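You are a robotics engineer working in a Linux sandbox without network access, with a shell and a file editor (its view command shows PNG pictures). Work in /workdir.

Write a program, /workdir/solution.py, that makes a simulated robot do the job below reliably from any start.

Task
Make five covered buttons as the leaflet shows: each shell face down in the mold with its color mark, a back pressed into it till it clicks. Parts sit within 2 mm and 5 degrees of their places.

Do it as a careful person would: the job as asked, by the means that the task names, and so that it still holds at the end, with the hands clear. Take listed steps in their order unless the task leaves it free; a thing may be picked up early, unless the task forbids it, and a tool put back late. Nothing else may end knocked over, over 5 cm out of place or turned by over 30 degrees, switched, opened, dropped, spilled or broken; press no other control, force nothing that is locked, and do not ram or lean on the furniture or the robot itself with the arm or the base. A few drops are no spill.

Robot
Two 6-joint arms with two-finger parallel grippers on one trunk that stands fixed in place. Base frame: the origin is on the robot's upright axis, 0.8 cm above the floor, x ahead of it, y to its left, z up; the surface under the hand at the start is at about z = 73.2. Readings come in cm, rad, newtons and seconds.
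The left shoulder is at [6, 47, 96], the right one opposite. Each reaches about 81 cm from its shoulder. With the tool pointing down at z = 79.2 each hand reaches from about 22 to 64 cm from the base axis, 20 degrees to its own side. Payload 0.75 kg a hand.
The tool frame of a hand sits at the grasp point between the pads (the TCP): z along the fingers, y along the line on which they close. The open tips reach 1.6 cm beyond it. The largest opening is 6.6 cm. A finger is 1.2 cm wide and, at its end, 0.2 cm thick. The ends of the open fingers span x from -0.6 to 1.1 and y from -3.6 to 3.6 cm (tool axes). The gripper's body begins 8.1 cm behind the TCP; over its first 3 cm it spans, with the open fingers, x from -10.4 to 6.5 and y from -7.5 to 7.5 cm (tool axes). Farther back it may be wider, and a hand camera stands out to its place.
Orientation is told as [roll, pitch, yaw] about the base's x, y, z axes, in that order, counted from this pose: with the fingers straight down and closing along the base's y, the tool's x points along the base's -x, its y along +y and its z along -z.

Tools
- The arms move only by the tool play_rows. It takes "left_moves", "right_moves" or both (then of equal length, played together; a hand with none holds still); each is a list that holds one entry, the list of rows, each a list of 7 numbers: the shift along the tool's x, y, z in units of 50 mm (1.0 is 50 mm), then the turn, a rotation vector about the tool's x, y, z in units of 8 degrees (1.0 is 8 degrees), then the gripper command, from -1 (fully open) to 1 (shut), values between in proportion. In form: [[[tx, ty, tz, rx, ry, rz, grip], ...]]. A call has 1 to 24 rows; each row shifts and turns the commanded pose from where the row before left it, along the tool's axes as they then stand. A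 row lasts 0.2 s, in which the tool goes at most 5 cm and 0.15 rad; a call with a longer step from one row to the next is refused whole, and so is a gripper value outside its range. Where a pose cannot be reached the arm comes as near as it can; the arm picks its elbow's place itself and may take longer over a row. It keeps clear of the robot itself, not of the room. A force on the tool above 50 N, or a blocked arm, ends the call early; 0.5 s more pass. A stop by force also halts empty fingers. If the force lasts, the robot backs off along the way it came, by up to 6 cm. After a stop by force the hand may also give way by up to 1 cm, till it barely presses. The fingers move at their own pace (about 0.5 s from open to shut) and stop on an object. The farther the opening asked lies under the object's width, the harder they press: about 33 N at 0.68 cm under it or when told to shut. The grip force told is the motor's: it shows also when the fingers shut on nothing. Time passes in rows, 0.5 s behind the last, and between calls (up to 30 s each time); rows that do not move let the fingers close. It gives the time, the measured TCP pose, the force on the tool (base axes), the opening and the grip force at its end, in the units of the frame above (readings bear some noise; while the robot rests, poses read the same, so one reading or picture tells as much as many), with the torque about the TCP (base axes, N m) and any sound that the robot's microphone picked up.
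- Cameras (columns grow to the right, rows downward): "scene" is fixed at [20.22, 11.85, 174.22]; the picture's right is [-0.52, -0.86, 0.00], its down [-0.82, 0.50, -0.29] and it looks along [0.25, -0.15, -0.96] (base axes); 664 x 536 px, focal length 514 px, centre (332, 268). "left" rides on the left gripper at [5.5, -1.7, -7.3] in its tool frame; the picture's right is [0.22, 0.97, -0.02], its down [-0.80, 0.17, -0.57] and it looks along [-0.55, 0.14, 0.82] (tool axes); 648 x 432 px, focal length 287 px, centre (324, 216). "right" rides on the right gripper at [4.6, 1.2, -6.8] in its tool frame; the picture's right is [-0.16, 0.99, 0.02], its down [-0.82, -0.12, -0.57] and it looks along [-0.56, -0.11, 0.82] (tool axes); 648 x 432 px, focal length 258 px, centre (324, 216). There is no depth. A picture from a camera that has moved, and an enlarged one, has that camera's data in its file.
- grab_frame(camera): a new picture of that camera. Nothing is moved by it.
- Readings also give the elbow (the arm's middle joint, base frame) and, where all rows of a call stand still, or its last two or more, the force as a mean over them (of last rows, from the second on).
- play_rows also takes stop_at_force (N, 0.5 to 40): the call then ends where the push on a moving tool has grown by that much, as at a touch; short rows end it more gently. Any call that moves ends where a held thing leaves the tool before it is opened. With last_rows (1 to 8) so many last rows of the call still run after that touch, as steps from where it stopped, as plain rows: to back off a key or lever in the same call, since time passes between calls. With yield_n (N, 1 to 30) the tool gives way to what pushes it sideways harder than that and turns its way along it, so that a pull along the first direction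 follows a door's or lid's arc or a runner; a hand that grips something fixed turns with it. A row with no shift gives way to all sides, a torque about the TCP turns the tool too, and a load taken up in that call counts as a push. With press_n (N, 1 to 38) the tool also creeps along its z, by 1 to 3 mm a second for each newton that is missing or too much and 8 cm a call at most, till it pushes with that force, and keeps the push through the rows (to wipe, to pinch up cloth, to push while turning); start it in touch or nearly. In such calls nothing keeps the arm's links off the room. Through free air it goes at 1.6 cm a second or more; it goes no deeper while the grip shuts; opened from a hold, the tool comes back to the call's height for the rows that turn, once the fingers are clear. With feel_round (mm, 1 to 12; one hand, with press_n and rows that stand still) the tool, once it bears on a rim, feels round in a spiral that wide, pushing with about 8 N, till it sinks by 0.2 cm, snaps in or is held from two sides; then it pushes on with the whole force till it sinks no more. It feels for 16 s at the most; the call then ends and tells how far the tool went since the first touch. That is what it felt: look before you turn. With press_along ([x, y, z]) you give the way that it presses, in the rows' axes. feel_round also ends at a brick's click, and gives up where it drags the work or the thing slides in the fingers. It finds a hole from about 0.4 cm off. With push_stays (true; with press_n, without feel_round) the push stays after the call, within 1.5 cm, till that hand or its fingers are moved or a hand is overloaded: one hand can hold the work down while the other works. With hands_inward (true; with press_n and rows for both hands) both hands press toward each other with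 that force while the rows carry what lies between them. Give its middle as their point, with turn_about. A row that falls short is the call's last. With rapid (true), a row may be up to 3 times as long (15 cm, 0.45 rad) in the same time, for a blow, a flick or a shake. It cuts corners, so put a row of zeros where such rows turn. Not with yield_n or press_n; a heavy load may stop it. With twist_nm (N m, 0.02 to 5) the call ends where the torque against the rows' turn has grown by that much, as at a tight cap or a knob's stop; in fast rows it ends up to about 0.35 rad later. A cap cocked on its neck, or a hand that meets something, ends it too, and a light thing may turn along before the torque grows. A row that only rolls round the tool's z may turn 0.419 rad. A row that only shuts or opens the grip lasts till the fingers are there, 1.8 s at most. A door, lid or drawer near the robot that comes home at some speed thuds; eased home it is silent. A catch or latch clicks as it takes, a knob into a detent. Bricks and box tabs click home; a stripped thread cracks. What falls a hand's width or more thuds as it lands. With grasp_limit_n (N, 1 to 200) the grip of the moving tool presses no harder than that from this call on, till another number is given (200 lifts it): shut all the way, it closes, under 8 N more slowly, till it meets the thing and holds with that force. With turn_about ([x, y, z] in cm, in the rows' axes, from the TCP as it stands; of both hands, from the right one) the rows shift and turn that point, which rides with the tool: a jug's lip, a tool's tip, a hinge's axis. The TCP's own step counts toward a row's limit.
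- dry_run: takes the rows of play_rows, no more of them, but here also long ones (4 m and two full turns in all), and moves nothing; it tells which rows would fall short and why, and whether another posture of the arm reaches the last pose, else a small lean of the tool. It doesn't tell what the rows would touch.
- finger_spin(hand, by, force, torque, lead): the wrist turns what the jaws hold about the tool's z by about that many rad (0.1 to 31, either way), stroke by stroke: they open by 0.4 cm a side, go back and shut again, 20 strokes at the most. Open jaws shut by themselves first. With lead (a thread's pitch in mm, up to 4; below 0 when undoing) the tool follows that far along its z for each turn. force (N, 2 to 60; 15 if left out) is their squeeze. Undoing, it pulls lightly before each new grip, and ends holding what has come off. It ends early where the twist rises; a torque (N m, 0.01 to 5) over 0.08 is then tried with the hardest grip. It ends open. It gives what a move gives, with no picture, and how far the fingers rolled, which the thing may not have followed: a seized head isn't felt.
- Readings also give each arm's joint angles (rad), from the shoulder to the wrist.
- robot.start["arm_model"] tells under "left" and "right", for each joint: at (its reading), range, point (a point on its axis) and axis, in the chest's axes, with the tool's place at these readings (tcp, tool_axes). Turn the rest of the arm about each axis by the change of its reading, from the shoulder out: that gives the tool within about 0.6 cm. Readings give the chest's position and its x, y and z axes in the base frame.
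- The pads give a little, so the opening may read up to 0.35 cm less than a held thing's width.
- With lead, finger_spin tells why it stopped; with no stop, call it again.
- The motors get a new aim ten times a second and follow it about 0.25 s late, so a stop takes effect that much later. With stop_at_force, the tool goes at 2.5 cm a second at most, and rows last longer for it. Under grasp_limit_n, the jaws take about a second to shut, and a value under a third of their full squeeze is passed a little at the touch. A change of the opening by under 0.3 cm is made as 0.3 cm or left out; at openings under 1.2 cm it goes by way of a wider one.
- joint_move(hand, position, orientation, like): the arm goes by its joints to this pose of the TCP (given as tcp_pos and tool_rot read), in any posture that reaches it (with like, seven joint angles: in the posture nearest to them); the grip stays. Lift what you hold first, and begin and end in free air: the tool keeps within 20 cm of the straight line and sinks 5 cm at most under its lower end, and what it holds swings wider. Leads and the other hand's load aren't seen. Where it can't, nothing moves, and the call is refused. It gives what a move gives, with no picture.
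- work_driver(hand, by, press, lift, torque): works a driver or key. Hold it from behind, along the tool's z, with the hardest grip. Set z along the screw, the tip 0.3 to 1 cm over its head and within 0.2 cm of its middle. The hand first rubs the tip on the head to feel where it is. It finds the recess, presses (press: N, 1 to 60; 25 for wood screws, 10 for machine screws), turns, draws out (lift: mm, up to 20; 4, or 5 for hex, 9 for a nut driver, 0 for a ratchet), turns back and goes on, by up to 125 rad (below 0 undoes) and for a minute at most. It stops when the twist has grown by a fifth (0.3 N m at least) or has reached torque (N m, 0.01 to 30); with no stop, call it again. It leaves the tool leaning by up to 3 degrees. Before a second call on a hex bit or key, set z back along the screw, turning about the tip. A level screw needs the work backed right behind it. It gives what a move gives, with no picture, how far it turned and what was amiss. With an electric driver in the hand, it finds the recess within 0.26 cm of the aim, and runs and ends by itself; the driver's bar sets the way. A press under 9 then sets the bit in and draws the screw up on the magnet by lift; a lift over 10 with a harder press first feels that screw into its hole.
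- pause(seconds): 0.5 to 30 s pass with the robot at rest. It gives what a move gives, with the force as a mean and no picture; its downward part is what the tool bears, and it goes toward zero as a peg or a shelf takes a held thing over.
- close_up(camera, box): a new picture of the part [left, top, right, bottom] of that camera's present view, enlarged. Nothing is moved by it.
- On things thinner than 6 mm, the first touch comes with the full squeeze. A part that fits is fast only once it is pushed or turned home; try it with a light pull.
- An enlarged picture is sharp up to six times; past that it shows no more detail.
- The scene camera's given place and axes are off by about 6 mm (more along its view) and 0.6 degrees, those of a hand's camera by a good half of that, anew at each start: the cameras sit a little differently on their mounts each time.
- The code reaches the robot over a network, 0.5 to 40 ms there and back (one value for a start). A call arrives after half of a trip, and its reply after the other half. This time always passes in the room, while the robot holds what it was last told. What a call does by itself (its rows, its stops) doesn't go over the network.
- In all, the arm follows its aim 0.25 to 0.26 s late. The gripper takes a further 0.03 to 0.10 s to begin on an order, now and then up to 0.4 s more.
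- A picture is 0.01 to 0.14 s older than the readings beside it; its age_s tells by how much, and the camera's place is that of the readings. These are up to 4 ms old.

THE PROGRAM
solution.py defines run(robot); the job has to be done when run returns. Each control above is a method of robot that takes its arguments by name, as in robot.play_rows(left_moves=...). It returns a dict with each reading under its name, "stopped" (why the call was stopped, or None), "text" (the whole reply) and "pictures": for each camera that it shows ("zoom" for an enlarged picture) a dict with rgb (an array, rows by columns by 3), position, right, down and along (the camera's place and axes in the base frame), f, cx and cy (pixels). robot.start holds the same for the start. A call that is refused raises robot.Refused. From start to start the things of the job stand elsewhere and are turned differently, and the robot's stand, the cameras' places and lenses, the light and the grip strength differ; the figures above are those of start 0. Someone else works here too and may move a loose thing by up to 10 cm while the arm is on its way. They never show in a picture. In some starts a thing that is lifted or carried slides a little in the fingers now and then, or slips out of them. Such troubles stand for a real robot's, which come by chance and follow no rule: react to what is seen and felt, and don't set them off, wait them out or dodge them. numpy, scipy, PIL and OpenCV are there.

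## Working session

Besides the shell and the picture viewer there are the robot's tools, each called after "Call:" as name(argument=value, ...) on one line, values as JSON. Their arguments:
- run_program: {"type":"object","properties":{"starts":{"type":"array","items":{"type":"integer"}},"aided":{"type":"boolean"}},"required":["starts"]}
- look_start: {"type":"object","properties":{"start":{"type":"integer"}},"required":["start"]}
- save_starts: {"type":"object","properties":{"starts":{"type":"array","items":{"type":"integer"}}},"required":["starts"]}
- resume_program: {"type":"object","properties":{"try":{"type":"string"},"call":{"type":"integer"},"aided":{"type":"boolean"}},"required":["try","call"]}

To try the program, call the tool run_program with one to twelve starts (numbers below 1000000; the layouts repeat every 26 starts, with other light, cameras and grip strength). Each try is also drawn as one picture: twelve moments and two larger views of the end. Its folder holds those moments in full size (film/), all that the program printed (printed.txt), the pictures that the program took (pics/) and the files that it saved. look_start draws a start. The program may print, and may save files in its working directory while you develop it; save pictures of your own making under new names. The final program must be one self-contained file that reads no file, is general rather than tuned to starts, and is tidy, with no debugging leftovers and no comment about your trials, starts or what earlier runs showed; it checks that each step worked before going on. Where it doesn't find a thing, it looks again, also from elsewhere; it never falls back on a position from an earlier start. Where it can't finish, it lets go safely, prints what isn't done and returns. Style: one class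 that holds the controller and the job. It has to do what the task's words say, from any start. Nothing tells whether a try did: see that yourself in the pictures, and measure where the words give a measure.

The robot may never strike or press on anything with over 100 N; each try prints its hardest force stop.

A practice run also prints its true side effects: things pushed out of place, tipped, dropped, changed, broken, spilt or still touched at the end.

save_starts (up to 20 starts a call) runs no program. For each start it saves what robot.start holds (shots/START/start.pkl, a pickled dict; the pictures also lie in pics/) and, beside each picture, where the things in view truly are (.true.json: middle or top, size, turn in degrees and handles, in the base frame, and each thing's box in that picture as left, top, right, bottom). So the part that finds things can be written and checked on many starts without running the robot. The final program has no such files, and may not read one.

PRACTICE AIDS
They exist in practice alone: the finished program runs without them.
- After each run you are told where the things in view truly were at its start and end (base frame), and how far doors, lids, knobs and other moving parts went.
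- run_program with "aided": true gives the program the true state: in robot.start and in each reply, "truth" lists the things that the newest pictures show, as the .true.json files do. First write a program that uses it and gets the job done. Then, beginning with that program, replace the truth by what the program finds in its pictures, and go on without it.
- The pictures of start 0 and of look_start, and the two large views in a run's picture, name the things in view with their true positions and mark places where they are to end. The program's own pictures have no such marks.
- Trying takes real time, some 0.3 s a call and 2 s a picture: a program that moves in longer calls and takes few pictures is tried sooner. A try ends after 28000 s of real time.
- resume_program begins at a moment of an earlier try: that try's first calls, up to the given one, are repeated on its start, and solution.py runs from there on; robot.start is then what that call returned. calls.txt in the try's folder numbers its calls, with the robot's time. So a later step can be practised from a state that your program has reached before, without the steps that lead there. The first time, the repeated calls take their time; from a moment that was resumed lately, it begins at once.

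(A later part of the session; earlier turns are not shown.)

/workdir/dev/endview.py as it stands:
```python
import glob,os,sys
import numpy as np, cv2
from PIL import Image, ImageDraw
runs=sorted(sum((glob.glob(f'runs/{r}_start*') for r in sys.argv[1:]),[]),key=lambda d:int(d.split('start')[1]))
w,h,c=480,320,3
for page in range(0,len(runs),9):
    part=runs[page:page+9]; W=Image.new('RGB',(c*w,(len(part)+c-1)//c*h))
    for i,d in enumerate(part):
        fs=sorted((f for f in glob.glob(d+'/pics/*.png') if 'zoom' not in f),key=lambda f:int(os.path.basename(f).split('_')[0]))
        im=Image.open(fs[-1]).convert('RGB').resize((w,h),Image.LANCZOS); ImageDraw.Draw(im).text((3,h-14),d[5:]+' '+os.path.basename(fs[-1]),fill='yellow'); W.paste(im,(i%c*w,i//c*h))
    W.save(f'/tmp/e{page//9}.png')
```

Call:
run_program(starts=[308,309,310,311,312,313,314,315,316,319,327,333])

```text
start 308: the program ran to its end; ended at 463 s after 468 calls; force stops 0; side effects: none; picture: runs/078_start308/film.png
truly, at the start (base frame, cm): mold block middle [44.0, 6.2, 74.8], turned -88.0 degrees; button shell middle [49.1, 34.6, 75.7], turned -88.0 degrees; button shell middle [41.6, 26.7, 75.7], turned -88.0 degrees; button shell middle [56.6, 30.2, 75.7], turned -88.0 degrees; button shell middle [41.4, 34.4, 75.7], turned -88.0 degrees; button shell middle [49.3, 26.9, 75.7], turned -88.0 degrees; small button back middle [44.1, -28.1, 75.0], turned 73.0 degrees; medium button back middle [53.8, -29.4, 75.0], turned -128.0 degrees; large button back middle [36.5, -15.3, 74.5], turned -169.0 degrees; medium button back middle [61.3, -24.8, 75.0], turned -148.0 degrees; small button back middle [39.8, -28.0, 75.0], turned -62.0 degrees; backs board middle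 [50.5, -20.6, 73.9], turned -87.0 degrees; shell board middle [48.8, 32.8, 74.3], turned -88.0 degrees
truly, at the end (base frame, cm): mold block middle [44.0, 6.2, 74.8], turned -88.0 degrees; button shell middle [44.5, 17.1, 76.1], turned -128.0 degrees; button shell middle [44.6, 12.3, 76.1], turned -107.0 degrees; button shell middle [44.8, 6.2, 76.1], turned -111.0 degrees; button shell middle [44.9, 0.1, 76.1], turned -165.0 degrees; button shell middle [45.2, -4.7, 76.1], turned -164.0 degrees; small button back middle [44.5, 17.1, 77.0], turned 91.0 degrees; medium button back middle [44.9, 0.1, 77.0], turned -88.0 degrees; large button back middle [44.8, 6.2, 77.0], turned 92.0 degrees; medium button back middle [44.6, 12.3, 77.0], turned -88.0 degrees; small button back middle [45.2, -4.7, 77.0], turned -88.0 degrees; shell board middle [48.8, 32.8, 74.3], turned -88.0 degrees; backs board middle [50.4, -20.6, 73.9], turned -87.0 degrees
All five buttons are made.

start 309: the program ran to its end; ended at 419 s after 442 calls; force stops 0; side effects: none; picture: runs/078_start309/film.png
truly, at the start (base frame, cm): mold block middle [46.4, 3.1, 74.6], turned -90.0 degrees; button shell middle [52.2, 31.5, 75.4], turned -90.0 degrees; button shell middle [43.9, 23.1, 75.4], turned -90.0 degrees; button shell middle [60.2, 26.5, 75.4], turned -90.0 degrees; button shell middle [43.9, 31.5, 75.4], turned -90.0 degrees; button shell middle [52.3, 23.1, 75.4], turned -90.0 degrees; small button back middle [45.8, -29.9, 74.7], turned -57.0 degrees; medium button back middle [52.4, -17.6, 74.7], turned -65.0 degrees; large button back middle [60.9, -31.8, 74.7], turned 1.0 degrees; medium button back middle [42.2, -18.4, 74.7], turned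 -152.0 degrees; small button back middle [40.6, -34.5, 73.8], turned -136.0 degrees; backs board middle [52.0, -23.4, 73.5], turned -90.0 degrees
truly, at the end (base frame, cm): mold block middle [46.4, 3.1, 74.6], turned -90.0 degrees; button shell middle [47.3, 15.1, 76.0], turned -109.0 degrees; button shell middle [47.2, 9.8, 76.0], turned -94.0 degrees; button shell middle [47.3, 3.1, 76.0], turned -110.0 degrees; button shell middle [47.3, -3.5, 76.0], turned -15.0 degrees; button shell middle [47.4, -8.9, 76.0], turned -40.0 degrees; small button back middle [47.3, 15.1, 76.9], turned 90.0 degrees; medium button back middle [47.2, 9.8, 76.9], turned -90.0 degrees; large button back middle [47.3, 3.1, 76.9], turned 90.0 degrees; medium button back middle [47.3, -3.5, 76.9], turned -90.0 degrees; small button back middle [47.4, -8.9, 76.9], turned -90.0 degrees; shell board middle [51.8, 29.6, 73.9], turned -90.0 degrees; backs board middle [52.0, -23.4, 73.5], turned -90.0 degrees
All five buttons are made.

start 310: the program ran to its end; ended at 490 s after 500 calls; force stops 0; side effects: none; picture: runs/078_start310/film.png
truly, at the start (base frame, cm): mold block middle [45.8, -7.6, 75.5], turned -84.0 degrees; button shell middle [48.7, 21.1, 76.2], turned -84.0 degrees; button shell middle [41.5, 12.4, 76.2], turned -84.0 degrees; button shell middle [56.9, 17.2, 76.2], turned -84.0 degrees; button shell middle [40.7, 20.3, 76.2], turned -84.0 degrees; button shell middle [49.5, 13.3, 76.2], turned -84.0 degrees; small button back middle [55.3, -40.7, 75.6], turned 28.0 degrees; medium button back middle [64.6, -37.1, 75.6], turned 133.0 degrees; large button back middle [42.5, -42.1, 75.6], turned 90.0 degrees; medium button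 back middle [40.5, -31.7, 75.5], turned 149.0 degrees; small button back middle [39.7, -24.9, 75.3], turned 59.0 degrees; backs board middle [54.1, -33.4, 74.5], turned -84.0 degrees; shell board middle [48.5, 19.3, 74.8], turned -84.0 degrees
truly, at the end (base frame, cm): mold block middle [45.8, -7.6, 75.5], turned -84.0 degrees; button shell middle [45.4, 4.2, 76.9], turned -86.0 degrees; button shell middle [46.0, -1.1, 76.9], turned -144.0 degrees; button shell middle [46.6, -7.5, 76.9], turned -72.0 degrees; button shell middle [47.3, -14.0, 76.9], turned -127.0 degrees; button shell middle [47.8, -19.2, 76.9], turned -149.0 degrees; small button back middle [47.8, -19.2, 77.8], turned 95.0 degrees; medium button back middle [47.3, -14.0, 77.8], turned -85.0 degrees; large button back middle [46.6, -7.5, 77.8], turned 96.0 degrees; medium button back middle [46.0, -1.1, 77.8], turned 96.0 degrees; small button back middle [45.4, 4.2, 77.8], turned 97.0 degrees; shell board middle [48.5, 19.3, 74.8], turned -84.0 degrees; backs board middle [54.1, -33.4, 74.5], turned -84.0 degrees
All five buttons are made.

start 311: the program ran to its end; ended at 432 s after 431 calls; force stops 0; side effects: none; picture: runs/078_start311/film.png
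truly, at the start (base frame, cm): mold block middle [45.9, 1.8, 76.1], turned -80.0 degrees; button shell middle [46.7, 30.7, 76.9], turned -80.0 degrees; button shell middle [40.4, 21.2, 76.9], turned -80.0 degrees; button shell middle [54.9, 27.1, 76.9], turned -80.0 degrees; button shell middle [39.0, 29.3, 76.9], turned -80.0 degrees; button shell middle [48.1, 22.6, 76.9], turned -80.0 degrees; small button back middle [43.7, -34.8, 75.3], turned -127.0 degrees; medium button back middle [51.5, -32.8, 76.2], turned 3.0 degrees; large button back middle [65.9, -28.8, 76.2], turned -56.0 degrees; medium button back middle [49.6, -22.2, 76.2], turned -60.0 degrees; small button back middle [40.7, -16.0, 75.3], turned -125.0 degrees; backs board middle [58.6, -25.3, 75.1], turned -70.0 degrees; shell board middle [46.6, 28.8, 75.5], turned -80.0 degrees
truly, at the end (base frame, cm): mold block middle [45.9, 1.8, 76.1], turned -80.0 degrees; button shell middle [44.7, 12.4, 77.3], turned -100.0 degrees; button shell middle [45.5, 7.7, 77.3], turned -90.0 degrees; button shell middle [46.6, 1.9, 77.3], turned -100.0 degrees; button shell middle [47.6, -4.0, 77.3], turned -167.0 degrees; button shell middle [48.4, -8.6, 77.3], turned 172.0 degrees; small button back middle [48.4, -8.6, 78.1], turned -80.0 degrees; medium button back middle [47.6, -4.0, 78.1], turned 100.0 degrees; large button back middle [46.6, 1.9, 78.1], turned 100.0 degrees; medium button back middle [45.5, 7.7, 78.1], turned -81.0 degrees; small button back middle [44.7, 12.4, 78.1], turned -80.0 degrees; shell board middle [46.6, 28.8, 75.5], turned -80.0 degrees; folded yellow t-shirt middle [40.1, 57.1, 77.8], turned -79.0 degrees; folded yellow t-shirt middle [41.0, 57.7, 75.7], turned -81.0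 degrees; backs board middle [58.6, -25.3, 75.1], turned -70.0 degrees
All five buttons are made.

start 312: the program ran to its end; ended at 472 s after 456 calls; force stops 0; side effects: none; picture: runs/078_start312/film.png
truly, at the start (base frame, cm): mold block middle [45.6, 4.1, 74.6], turned -76.0 degrees; button shell middle [44.6, 33.1, 75.3], turned -76.0 degrees; button shell middle [38.3, 22.8, 75.3], turned -76.0 degrees; button shell middle [53.7, 30.1, 75.3], turned -76.0 degrees; button shell middle [36.3, 31.1, 75.3], turned -76.0 degrees; button shell middle [46.6, 24.8, 75.3], turned -76.0 degrees; small button back middle [65.1, -27.9, 74.8], turned -143.0 degrees; medium button back middle [62.0, -24.3, 74.8], turned -79.0 degrees; large button back middle [44.4, -16.2, 74.8], turned 115.0 degrees; medium button back middle [45.2, -28.8, 74.3], turned -116.0 degrees; small button back middle [54.5, -30.2, 74.8], turned -58.0 degrees; shell board middle [44.6, 31.1, 74.0], turned -76.0 degrees; backs board middle [57.3, -20.3, 73.7], turned -76.0 degrees; button leaflet middle [77.2, 9.6, 87.2], turned -76.0 degrees
truly, at the end (base frame, cm): mold block middle [45.6, 4.1, 74.6], turned -76.0 degrees; button shell middle [43.7, 15.1, 75.9], turned -83.0 degrees; button shell middle [44.8, 10.3, 75.9], turned -94.0 degrees; button shell middle [46.4, 4.3, 75.9], turned -93.0 degrees; button shell middle [47.8, -1.7, 75.9], turned 3.0 degrees; button shell middle [49.0, -6.6, 75.9], turned 5.0 degrees; small button back middle [49.0, -6.6, 76.8], turned -77.0 degrees; medium button back middle [44.8, 10.3, 76.8], turned 104.0 degrees; large button back middle [46.4, 4.3, 76.8], turned -76.0 degrees; medium button back middle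 [47.8, -1.7, 76.8], turned 103.0 degrees; small button back middle [43.7, 15.1, 76.8], turned 105.0 degrees; shell board middle [44.6, 31.1, 74.0], turned -76.0 degrees; folded yellow t-shirt middle [36.3, 59.0, 76.3], turned -75.0 degrees; folded yellow t-shirt middle [37.1, 59.6, 74.2], turned -78.0 degrees; backs board middle [57.3, -20.3, 73.7], turned -76.0 degrees
All five buttons are made.

start 313: the program ran to its end; ended at 483 s after 504 calls; force stops 0; side effects: none; picture: runs/078_start313/film.png
truly, at the start (base frame, cm): mold block middle [48.9, -3.1, 75.6], turned -100.0 degrees; button shell middle [59.6, 23.8, 76.3], turned -100.0 degrees; button shell middle [49.4, 17.3, 76.3], turned -100.0 degrees; button shell middle [67.2, 17.4, 76.3], turned -100.0 degrees; button shell middle [50.8, 25.3, 76.3], turned -100.0 degrees; button shell middle [58.2, 15.7, 76.3], turned -100.0 degrees; small button back middle [37.3, -33.4, 75.7], turned 42.0 degrees; medium button back middle [40.7, -35.6, 75.7], turned 55.0 degrees; large button back middle [56.0, -38.1, 75.7], turned 73.0 degrees; medium button back middle [40.1, -21.4, 75.7], turned 86.0 degrees; small button back middle [39.5, -25.3, 75.7], turned 129.0 degrees; backs board middle [49.3, -30.1, 74.6], turned -99.0 degrees
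truly, at the end (base frame, cm): mold block middle [48.9, -3.1, 75.6], turned -100.0 degrees; button shell middle [51.6, 7.8, 76.9], turned -120.0 degrees; button shell middle [50.8, 2.9, 76.9], turned -102.0 degrees; button shell middle [49.7, -3.4, 76.9], turned -121.0 degrees; button shell middle [48.6, -9.5, 76.9], turned -161.0 degrees; button shell middle [47.8, -14.3, 76.9], turned -165.0 degrees; small button back middle [47.8, -14.3, 77.7], turned 80.0 degrees; medium button back middle [48.6, -9.5, 77.7], turned 80.0 degrees; large button back middle [49.7, -3.4, 77.7], turned 79.0 degrees; medium button back middle [50.8, 2.9, 77.7], turned -101.0 degrees; small button back middle [51.6, 7.8, 77.7], turned -98.0 degrees; backs board middle [49.3, -30.1, 74.6], turned -99.0 degrees; shell board middle [58.9, 22.0, 74.9], turned -100.0 degrees; folded yellow t-shirt middle [62.4, 50.9, 77.2], turned -99.0 degrees; folded yellow t-shirt middle [63.5, 51.1, 75.1], turned -101.0 degrees
All five buttons are made.

start 314: the program ran to its end; ended at 482 s after 481 calls; force stops 0; side effects: none; picture: runs/078_start314/film.png
truly, at the start (base frame, cm): mold block middle [49.3, 1.7, 76.1], turned -97.0 degrees; button shell middle [58.4, 29.3, 76.6], turned -97.0 degrees; button shell middle [49.1, 21.7, 76.6], turned -97.0 degrees; button shell middle [65.7, 23.3, 76.6], turned -97.0 degrees; button shell middle [50.1, 30.2, 76.6], turned -97.0 degrees; button shell middle [57.4, 20.8, 76.6], turned -97.0 degrees; small button back middle [55.6, -35.3, 76.2], turned -76.0 degrees; medium button back middle [37.6, -28.0, 75.2], turned 164.0 degrees; large button back middle [61.4, -24.7, 76.2], turned -117.0 degrees; medium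 button back middle [43.4, -32.6, 76.2], turned -5.0 degrees; small button back middle [53.0, -27.8, 76.2], turned -132.0 degrees; backs board middle [53.0, -25.9, 75.0], turned -102.0 degrees; folded yellow t-shirt middle [59.6, 56.4, 77.7], turned -95.0 degrees; folded yellow t-shirt middle [60.6, 56.7, 75.5], turned -98.0 degrees
truly, at the end (base frame, cm): mold block middle [49.3, 1.7, 76.1], turned -97.0 degrees; button shell middle [51.5, 13.2, 77.4], turned -119.0 degrees; button shell middle [50.9, 8.1, 77.4], turned -94.0 degrees; button shell middle [50.0, 1.6, 77.4], turned -129.0 degrees; button shell middle [49.4, -4.8, 77.4], turned -58.0 degrees; button shell middle [48.8, -10.0, 77.4], turned -63.0 degrees; small button back middle [48.8, -10.0, 78.3], turned 82.0 degrees; medium button back middle [50.9, 8.1, 78.3], turned -97.0 degrees; large button back middle [50.0, 1.6, 78.3], turned -96.0 degrees; medium button back middle [49.4, -4.8, 78.3], turned 83.0 degrees; small button back middle [51.5, 13.2, 78.3], turned -99.0 degrees; backs board middle [53.0, -25.9, 75.0], turned -102.0 degrees; shell board middle [57.8, 27.4, 75.3], turned -97.0 degrees; folded yellow t-shirt middle [59.6, 56.4, 77.7], turned -95.0 degrees; folded yellow t-shirt middle [60.6, 56.7, 75.5], turned -98.0 degrees
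All five buttons are made.

start 315: the program ran to its end; ended at 440 s after 423 calls; force stops 0; side effects: none; picture: runs/078_start315/film.png
truly, at the start (base frame, cm): mold block middle [44.3, 3.9, 74.6], turned -82.0 degrees; button shell middle [46.4, 32.6, 75.3], turned -82.0 degrees; button shell middle [39.7, 24.2, 75.3], turned -82.0 degrees; button shell middle [54.3, 29.1, 75.3], turned -82.0 degrees; button shell middle [38.7, 31.6, 75.3], turned -82.0 degrees; button shell middle [47.4, 25.2, 75.3], turned -82.0 degrees; small button back middle [66.2, -17.0, 74.7], turned -67.0 degrees; medium button back middle [49.9, -30.1, 74.7], turned 116.0 degrees; large button back middle [62.2, -25.6, 74.7], turned -38.0 degrees; medium button back middle [41.9, -31.8, 74.5], turned 123.0 degrees; small button back middle [55.9, -28.7, 74.7], turned 132.0 degrees; shell board middle [46.3, 30.9, 73.9], turned -82.0 degrees; backs board middle [53.9, -21.8, 73.6], turned -89.0 degrees
truly, at the end (base frame, cm): mold block middle [44.3, 3.9, 74.6], turned -82.0 degrees; button shell middle [43.6, 15.1, 75.9], turned -102.0 degrees; button shell middle [44.2, 10.2, 75.9], turned -85.0 degrees; button shell middle [45.1, 4.1, 75.9], turned -118.0 degrees; button shell middle [46.0, -2.2, 75.9], turned -168.0 degrees; button shell middle [46.5, -7.2, 75.9], turned 151.0 degrees; small button back middle [43.6, 15.1, 76.7], turned -83.0 degrees; medium button back middle [44.2, 10.2, 76.7], turned -84.0 degrees; large button back middle [45.1, 4.1, 76.7], turned 97.0 degrees; medium button back middle [46.0, -2.2, 76.7], turned -83.0 degrees; small button back middle [46.5, -7.2, 76.7], turned -83.0 degrees; shell board middle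 [46.3, 30.9, 73.9], turned -82.0 degrees; folded yellow t-shirt middle [41.0, 59.5, 76.2], turned -81.0 degrees; folded yellow t-shirt middle [41.9, 60.0, 74.1], turned -84.0 degrees; backs board middle [54.0, -21.7, 73.6], turned -89.0 degrees
All five buttons are made.

start 316: the program ran to its end; ended at 481 s after 488 calls; force stops 0; side effects: none; picture: runs/078_start316/film.png
truly, at the start (base frame, cm): mold block middle [46.0, 7.0, 76.1], turned -77.0 degrees; button shell middle [45.2, 36.0, 76.9], turned -77.0 degrees; button shell middle [39.4, 25.8, 76.9], turned -77.0 degrees; button shell middle [53.9, 32.7, 76.9], turned -77.0 degrees; button shell middle [37.4, 34.2, 76.9], turned -77.0 degrees; button shell middle [47.2, 27.6, 76.9], turned -77.0 degrees; small button back middle [50.5, -23.0, 76.3], turned 75.0 degrees; medium button back middle [46.8, -15.7, 76.3], turned -76.0 degrees; large button back middle [63.9, -25.5, 76.3], turned -22.0 degrees; medium button back middle [45.2, -26.9, 75.3], turned -180.0 degrees; small button back middle [58.8, -22.3, 76.3], turned 149.0 degrees; shell board middle [45.3, 34.1, 75.5], turned -77.0 degrees; backs board middle [60.0, -20.6, 75.1], turned -76.0 degrees
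truly, at the end (base frame, cm): mold block middle [46.0, 7.0, 76.1], turned -77.0 degrees; button shell middle [44.2, 18.1, 77.4], turned -96.0 degrees; button shell middle [45.4, 13.3, 77.4], turned -90.0 degrees; button shell middle [46.7, 7.2, 77.4], turned -117.0 degrees; button shell middle [48.2, 1.1, 77.4], turned -159.0 degrees; button shell middle [49.3, -3.8, 77.4], turned -22.0 degrees; small button back middle [44.2, 18.1, 78.3], turned 103.0 degrees; medium button back middle [45.4, 13.3, 78.3], turned -77.0 degrees; large button back middle [46.7, 7.2, 78.3], turned 104.0 degrees; medium button back middle [48.2, 1.1, 78.3], turned 103.0 degrees; small button back middle [49.3, -3.8, 78.3], turned -74.0 degrees; shell board middle [45.3, 34.1, 75.5], turned -77.0 degrees; folded yellow t-shirt middle [37.2, 62.0, 77.8], turned -76.0 degrees; folded yellow t-shirt middle [38.1, 62.6, 75.6], turned -78.0 degrees; backs board middle [60.0, -20.6, 75.1], turned -76.0 degrees
Trying again: a small back is not where it was
All five buttons are made.

start 319: the program ran to its end; ended at 745 s after 680 calls; force stops 0; side effects: none; picture: runs/078_start319/film.png
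truly, at the start (base frame, cm): mold block middle [54.1, 0.1, 74.6], turned -88.0 degrees; button shell middle [58.8, 28.7, 75.2], turned -88.0 degrees; button shell middle [50.7, 20.0, 75.2], turned -88.0 degrees; button shell middle [67.0, 24.1, 75.2], turned -88.0 degrees; button shell middle [50.4, 28.3, 75.2], turned -88.0 degrees; button shell middle [59.2, 20.4, 75.2], turned -88.0 degrees; small button back middle [55.9, -33.4, 74.8], turned -138.0 degrees; medium button back middle [74.9, -29.0, 73.8], turned -34.0 degrees; large button back middle [49.7, -35.9, 74.8], turned 167.0 degrees; medium button back middle [48.7, -27.3, 74.6], turned 101.0 degrees; small button back middle [46.7, -19.6, 73.8], turned -159.0 degrees; shell board middle [58.5, 26.8, 73.9], turned -88.0 degrees; backs board middle [60.8, -26.1, 73.7], turned -88.0 degrees
truly, at the end (base frame, cm): mold block middle [52.2, 0.9, 74.6], turned -87.0 degrees; button shell middle [52.4, 11.3, 75.8], turned -108.0 degrees; button shell middle [52.7, 6.7, 75.8], turned -118.0 degrees; button shell middle [52.9, 0.9, 75.8], turned -105.0 degrees; button shell middle [53.4, -4.9, 75.8], turned 155.0 degrees; button shell middle [53.7, -9.5, 75.8], turned -133.0 degrees; small button back middle [53.7, -9.5, 76.6], turned -86.0 degrees; medium button back middle [53.4, -4.9, 76.6], turned 93.0 degrees; large button back middle [52.9, 0.9, 76.6], turned -88.0 degrees; medium button back middle [52.7, 6.7, 76.6], turned 93.0 degrees; small button back middle [52.4, 11.3, 76.6], turned -88.0 degrees; shell board middle [58.5, 26.8, 73.9], turned -88.0 degrees; folded yellow t-shirt middle [55.7, 55.8, 76.3], turned -86.0 degrees; backs board middle [60.8, -26.1, 73.7], turned -87.0 degrees
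Giving up: the left arm did not get there: stopped in row 1 (left hand): the held thing left the tool; the commanded pose is now the measured one
Trying again: the right arm did not get there: stopped in row 3 (right hand): the held thing left the tool; the commanded pose is now the measured one
Trying again: a medium back slipped out of the fingers
Trying again: a medium back is not where it was
All five buttons are made.

start 327: the program ran to its end; ended at 587 s after 603 calls; force stops 0; side effects: none; picture: runs/078_start327/film.png
truly, at the start (base frame, cm): mold block middle [55.4, 4.1, 74.9], turned -86.0 degrees; button shell middle [59.1, 32.8, 75.7], turned -86.0 degrees; button shell middle [50.8, 24.1, 75.7], turned -86.0 degrees; button shell middle [67.9, 28.7, 75.7], turned -86.0 degrees; button shell middle [50.5, 33.0, 75.7], turned -91.0 degrees; button shell middle [59.7, 24.8, 75.7], turned -86.0 degrees; small button back middle [48.5, -14.4, 74.1], turned 166.0 degrees; medium button back middle [54.3, -29.3, 75.1], turned 178.0 degrees; large button back middle [66.0, -30.1, 75.1], turned 56.0 degrees; medium button back middle [55.8, -16.0, 75.1], turned -76.0 degrees; small button back middle [53.5, -25.6, 75.1], turned 134.0 degrees; backs board middle [63.9, -21.2, 74.0], turned -86.0 degrees; folded yellow t-shirt middle [55.0, 59.8, 76.6], turned -84.0 degrees; folded yellow t-shirt middle [56.0, 60.3, 74.5], turned -87.0 degrees
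truly, at the end (base frame, cm): mold block middle [52.4, 5.4, 74.9], turned -82.0 degrees; button shell middle [51.8, 15.8, 76.1], turned -101.0 degrees; button shell middle [52.4, 11.3, 76.1], turned -97.0 degrees; button shell middle [53.1, 5.6, 76.1], turned -102.0 degrees; button shell middle [53.9, -0.2, 76.1], turned 142.0 degrees; button shell middle [54.5, -4.8, 76.1], turned -43.0 degrees; small button back middle [51.8, 15.8, 76.9], turned -82.0 degrees; medium button back middle [53.9, -0.2, 76.9], turned -81.0 degrees; large button back middle [53.1, 5.6, 76.9], turned 98.0 degrees; medium button back middle [52.4, 11.3, 76.9], turned -82.0 degrees; small button back middle [54.5, -4.8, 76.9], turned -83.0 degrees; shell board middle [58.8, 31.0, 74.4], turned -86.0 degrees; folded yellow t-shirt middle [55.0, 59.8, 76.6], turned -84.0 degrees; folded yellow t-shirt middle [56.0, 60.3, 74.5], turned -87.0 degrees; backs board middle [63.9, -21.2, 74.0], turned -86.0 degrees
All five buttons are made.

start 333: the program ran to its end; ended at 541 s after 538 calls; force stops 0; side effects: none; picture: runs/078_start333/film.png
truly, at the start (base frame, cm): mold block middle [55.6, -3.3, 76.3], turned -82.0 degrees; button shell middle [57.4, 25.5, 77.0], turned -82.0 degrees; button shell middle [50.8, 16.3, 77.0], turned -82.0 degrees; button shell middle [65.5, 21.7, 77.0], turned -82.0 degrees; button shell middle [49.6, 24.4, 77.0], turned -82.0 degrees; button shell middle [58.6, 17.4, 77.0], turned -82.0 degrees; small button back middle [55.8, -28.5, 76.4], turned -106.0 degrees; medium button back middle [72.7, -36.9, 76.4], turned 29.0 degrees; large button back middle [55.6, -36.1, 76.4], turned -67.0 degrees; medium button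 back middle [65.0, -38.6, 76.4], turned -81.0 degrees; small button back middle [56.0, -20.1, 76.4], turned 94.0 degrees; folded yellow t-shirt middle [51.7, 52.2, 78.0], turned -81.0 degrees; folded yellow t-shirt middle [52.7, 52.7, 75.9], turned -83.0 degrees
truly, at the end (base frame, cm): mold block middle [52.7, -5.1, 76.3], turned -84.0 degrees; button shell middle [52.3, 5.5, 77.5], turned -85.0 degrees; button shell middle [52.8, 0.8, 77.5], turned -56.0 degrees; button shell middle [53.5, -4.9, 77.5], turned -132.0 degrees; button shell middle [54.1, -10.8, 77.5], turned -145.0 degrees; button shell middle [54.6, -15.5, 77.5], turned -125.0 degrees; small button back middle [54.6, -15.5, 78.3], turned -85.0 degrees; medium button back middle [54.1, -10.8, 78.3], turned 95.0 degrees; large button back middle [53.5, -4.9, 78.3], turned 96.0 degrees; medium button back middle [52.8, 0.8, 78.3], turned 96.0 degrees; small button back middle [52.3, 5.5, 78.3], turned 97.0 degrees; folded yellow t-shirt middle [51.7, 52.2, 78.0], turned -81.0 degrees; folded yellow t-shirt middle [52.7, 52.7, 75.9], turned -83.0 degrees; shell board middle [57.3, 23.7, 75.7], turned -82.0 degrees; backs board middle [66.1, -29.3, 75.4], turned -88.0 degrees
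Trying again: a small back is not where it was
All five buttons are made.
```

```bash
cd /workdir && python3 dev/endview.py 078 && cmp solution.py runs/078_start333/solution.py && echo "final = tested"; grep -n "open(\|pickle\|truth\|log(\"\|import " solution.py
```

```text
final = tested
7:from collections import Counter
8:from itertools import combinations, product
9:from types import SimpleNamespace as Record
11:import cv2
12:import numpy as np
13:from scipy import ndimage
14:from scipy.spatial.transform import Rotation
```

View /tmp/e0.png

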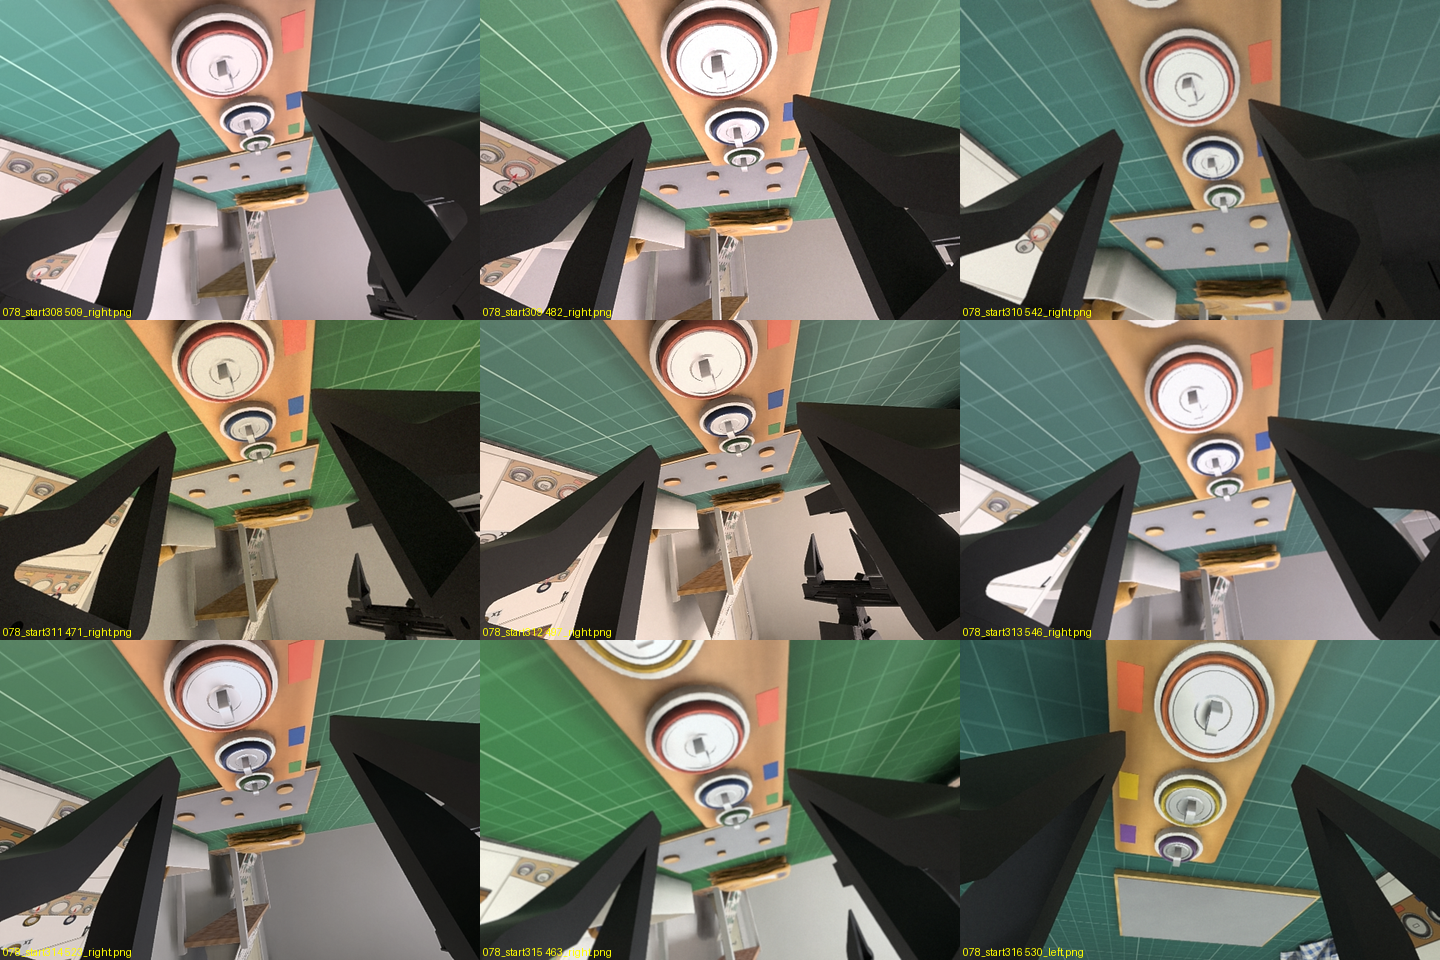

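View /tmp/e1.png

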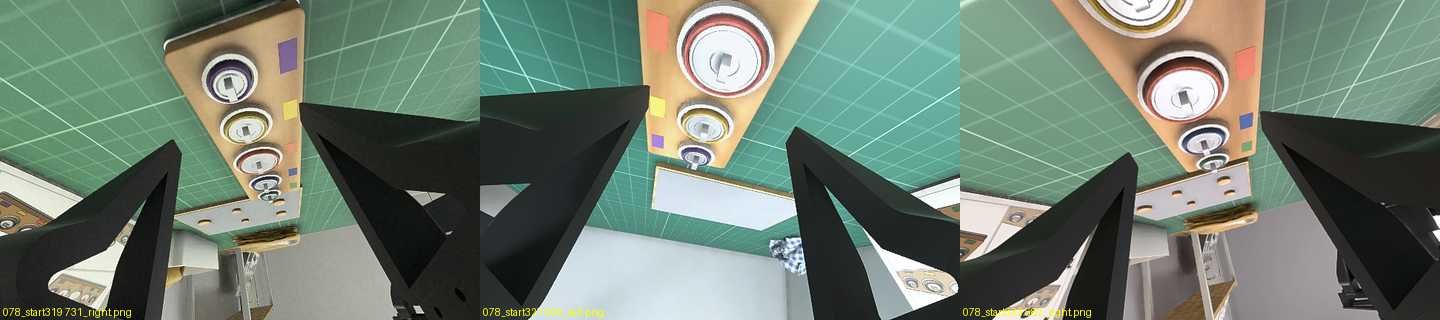

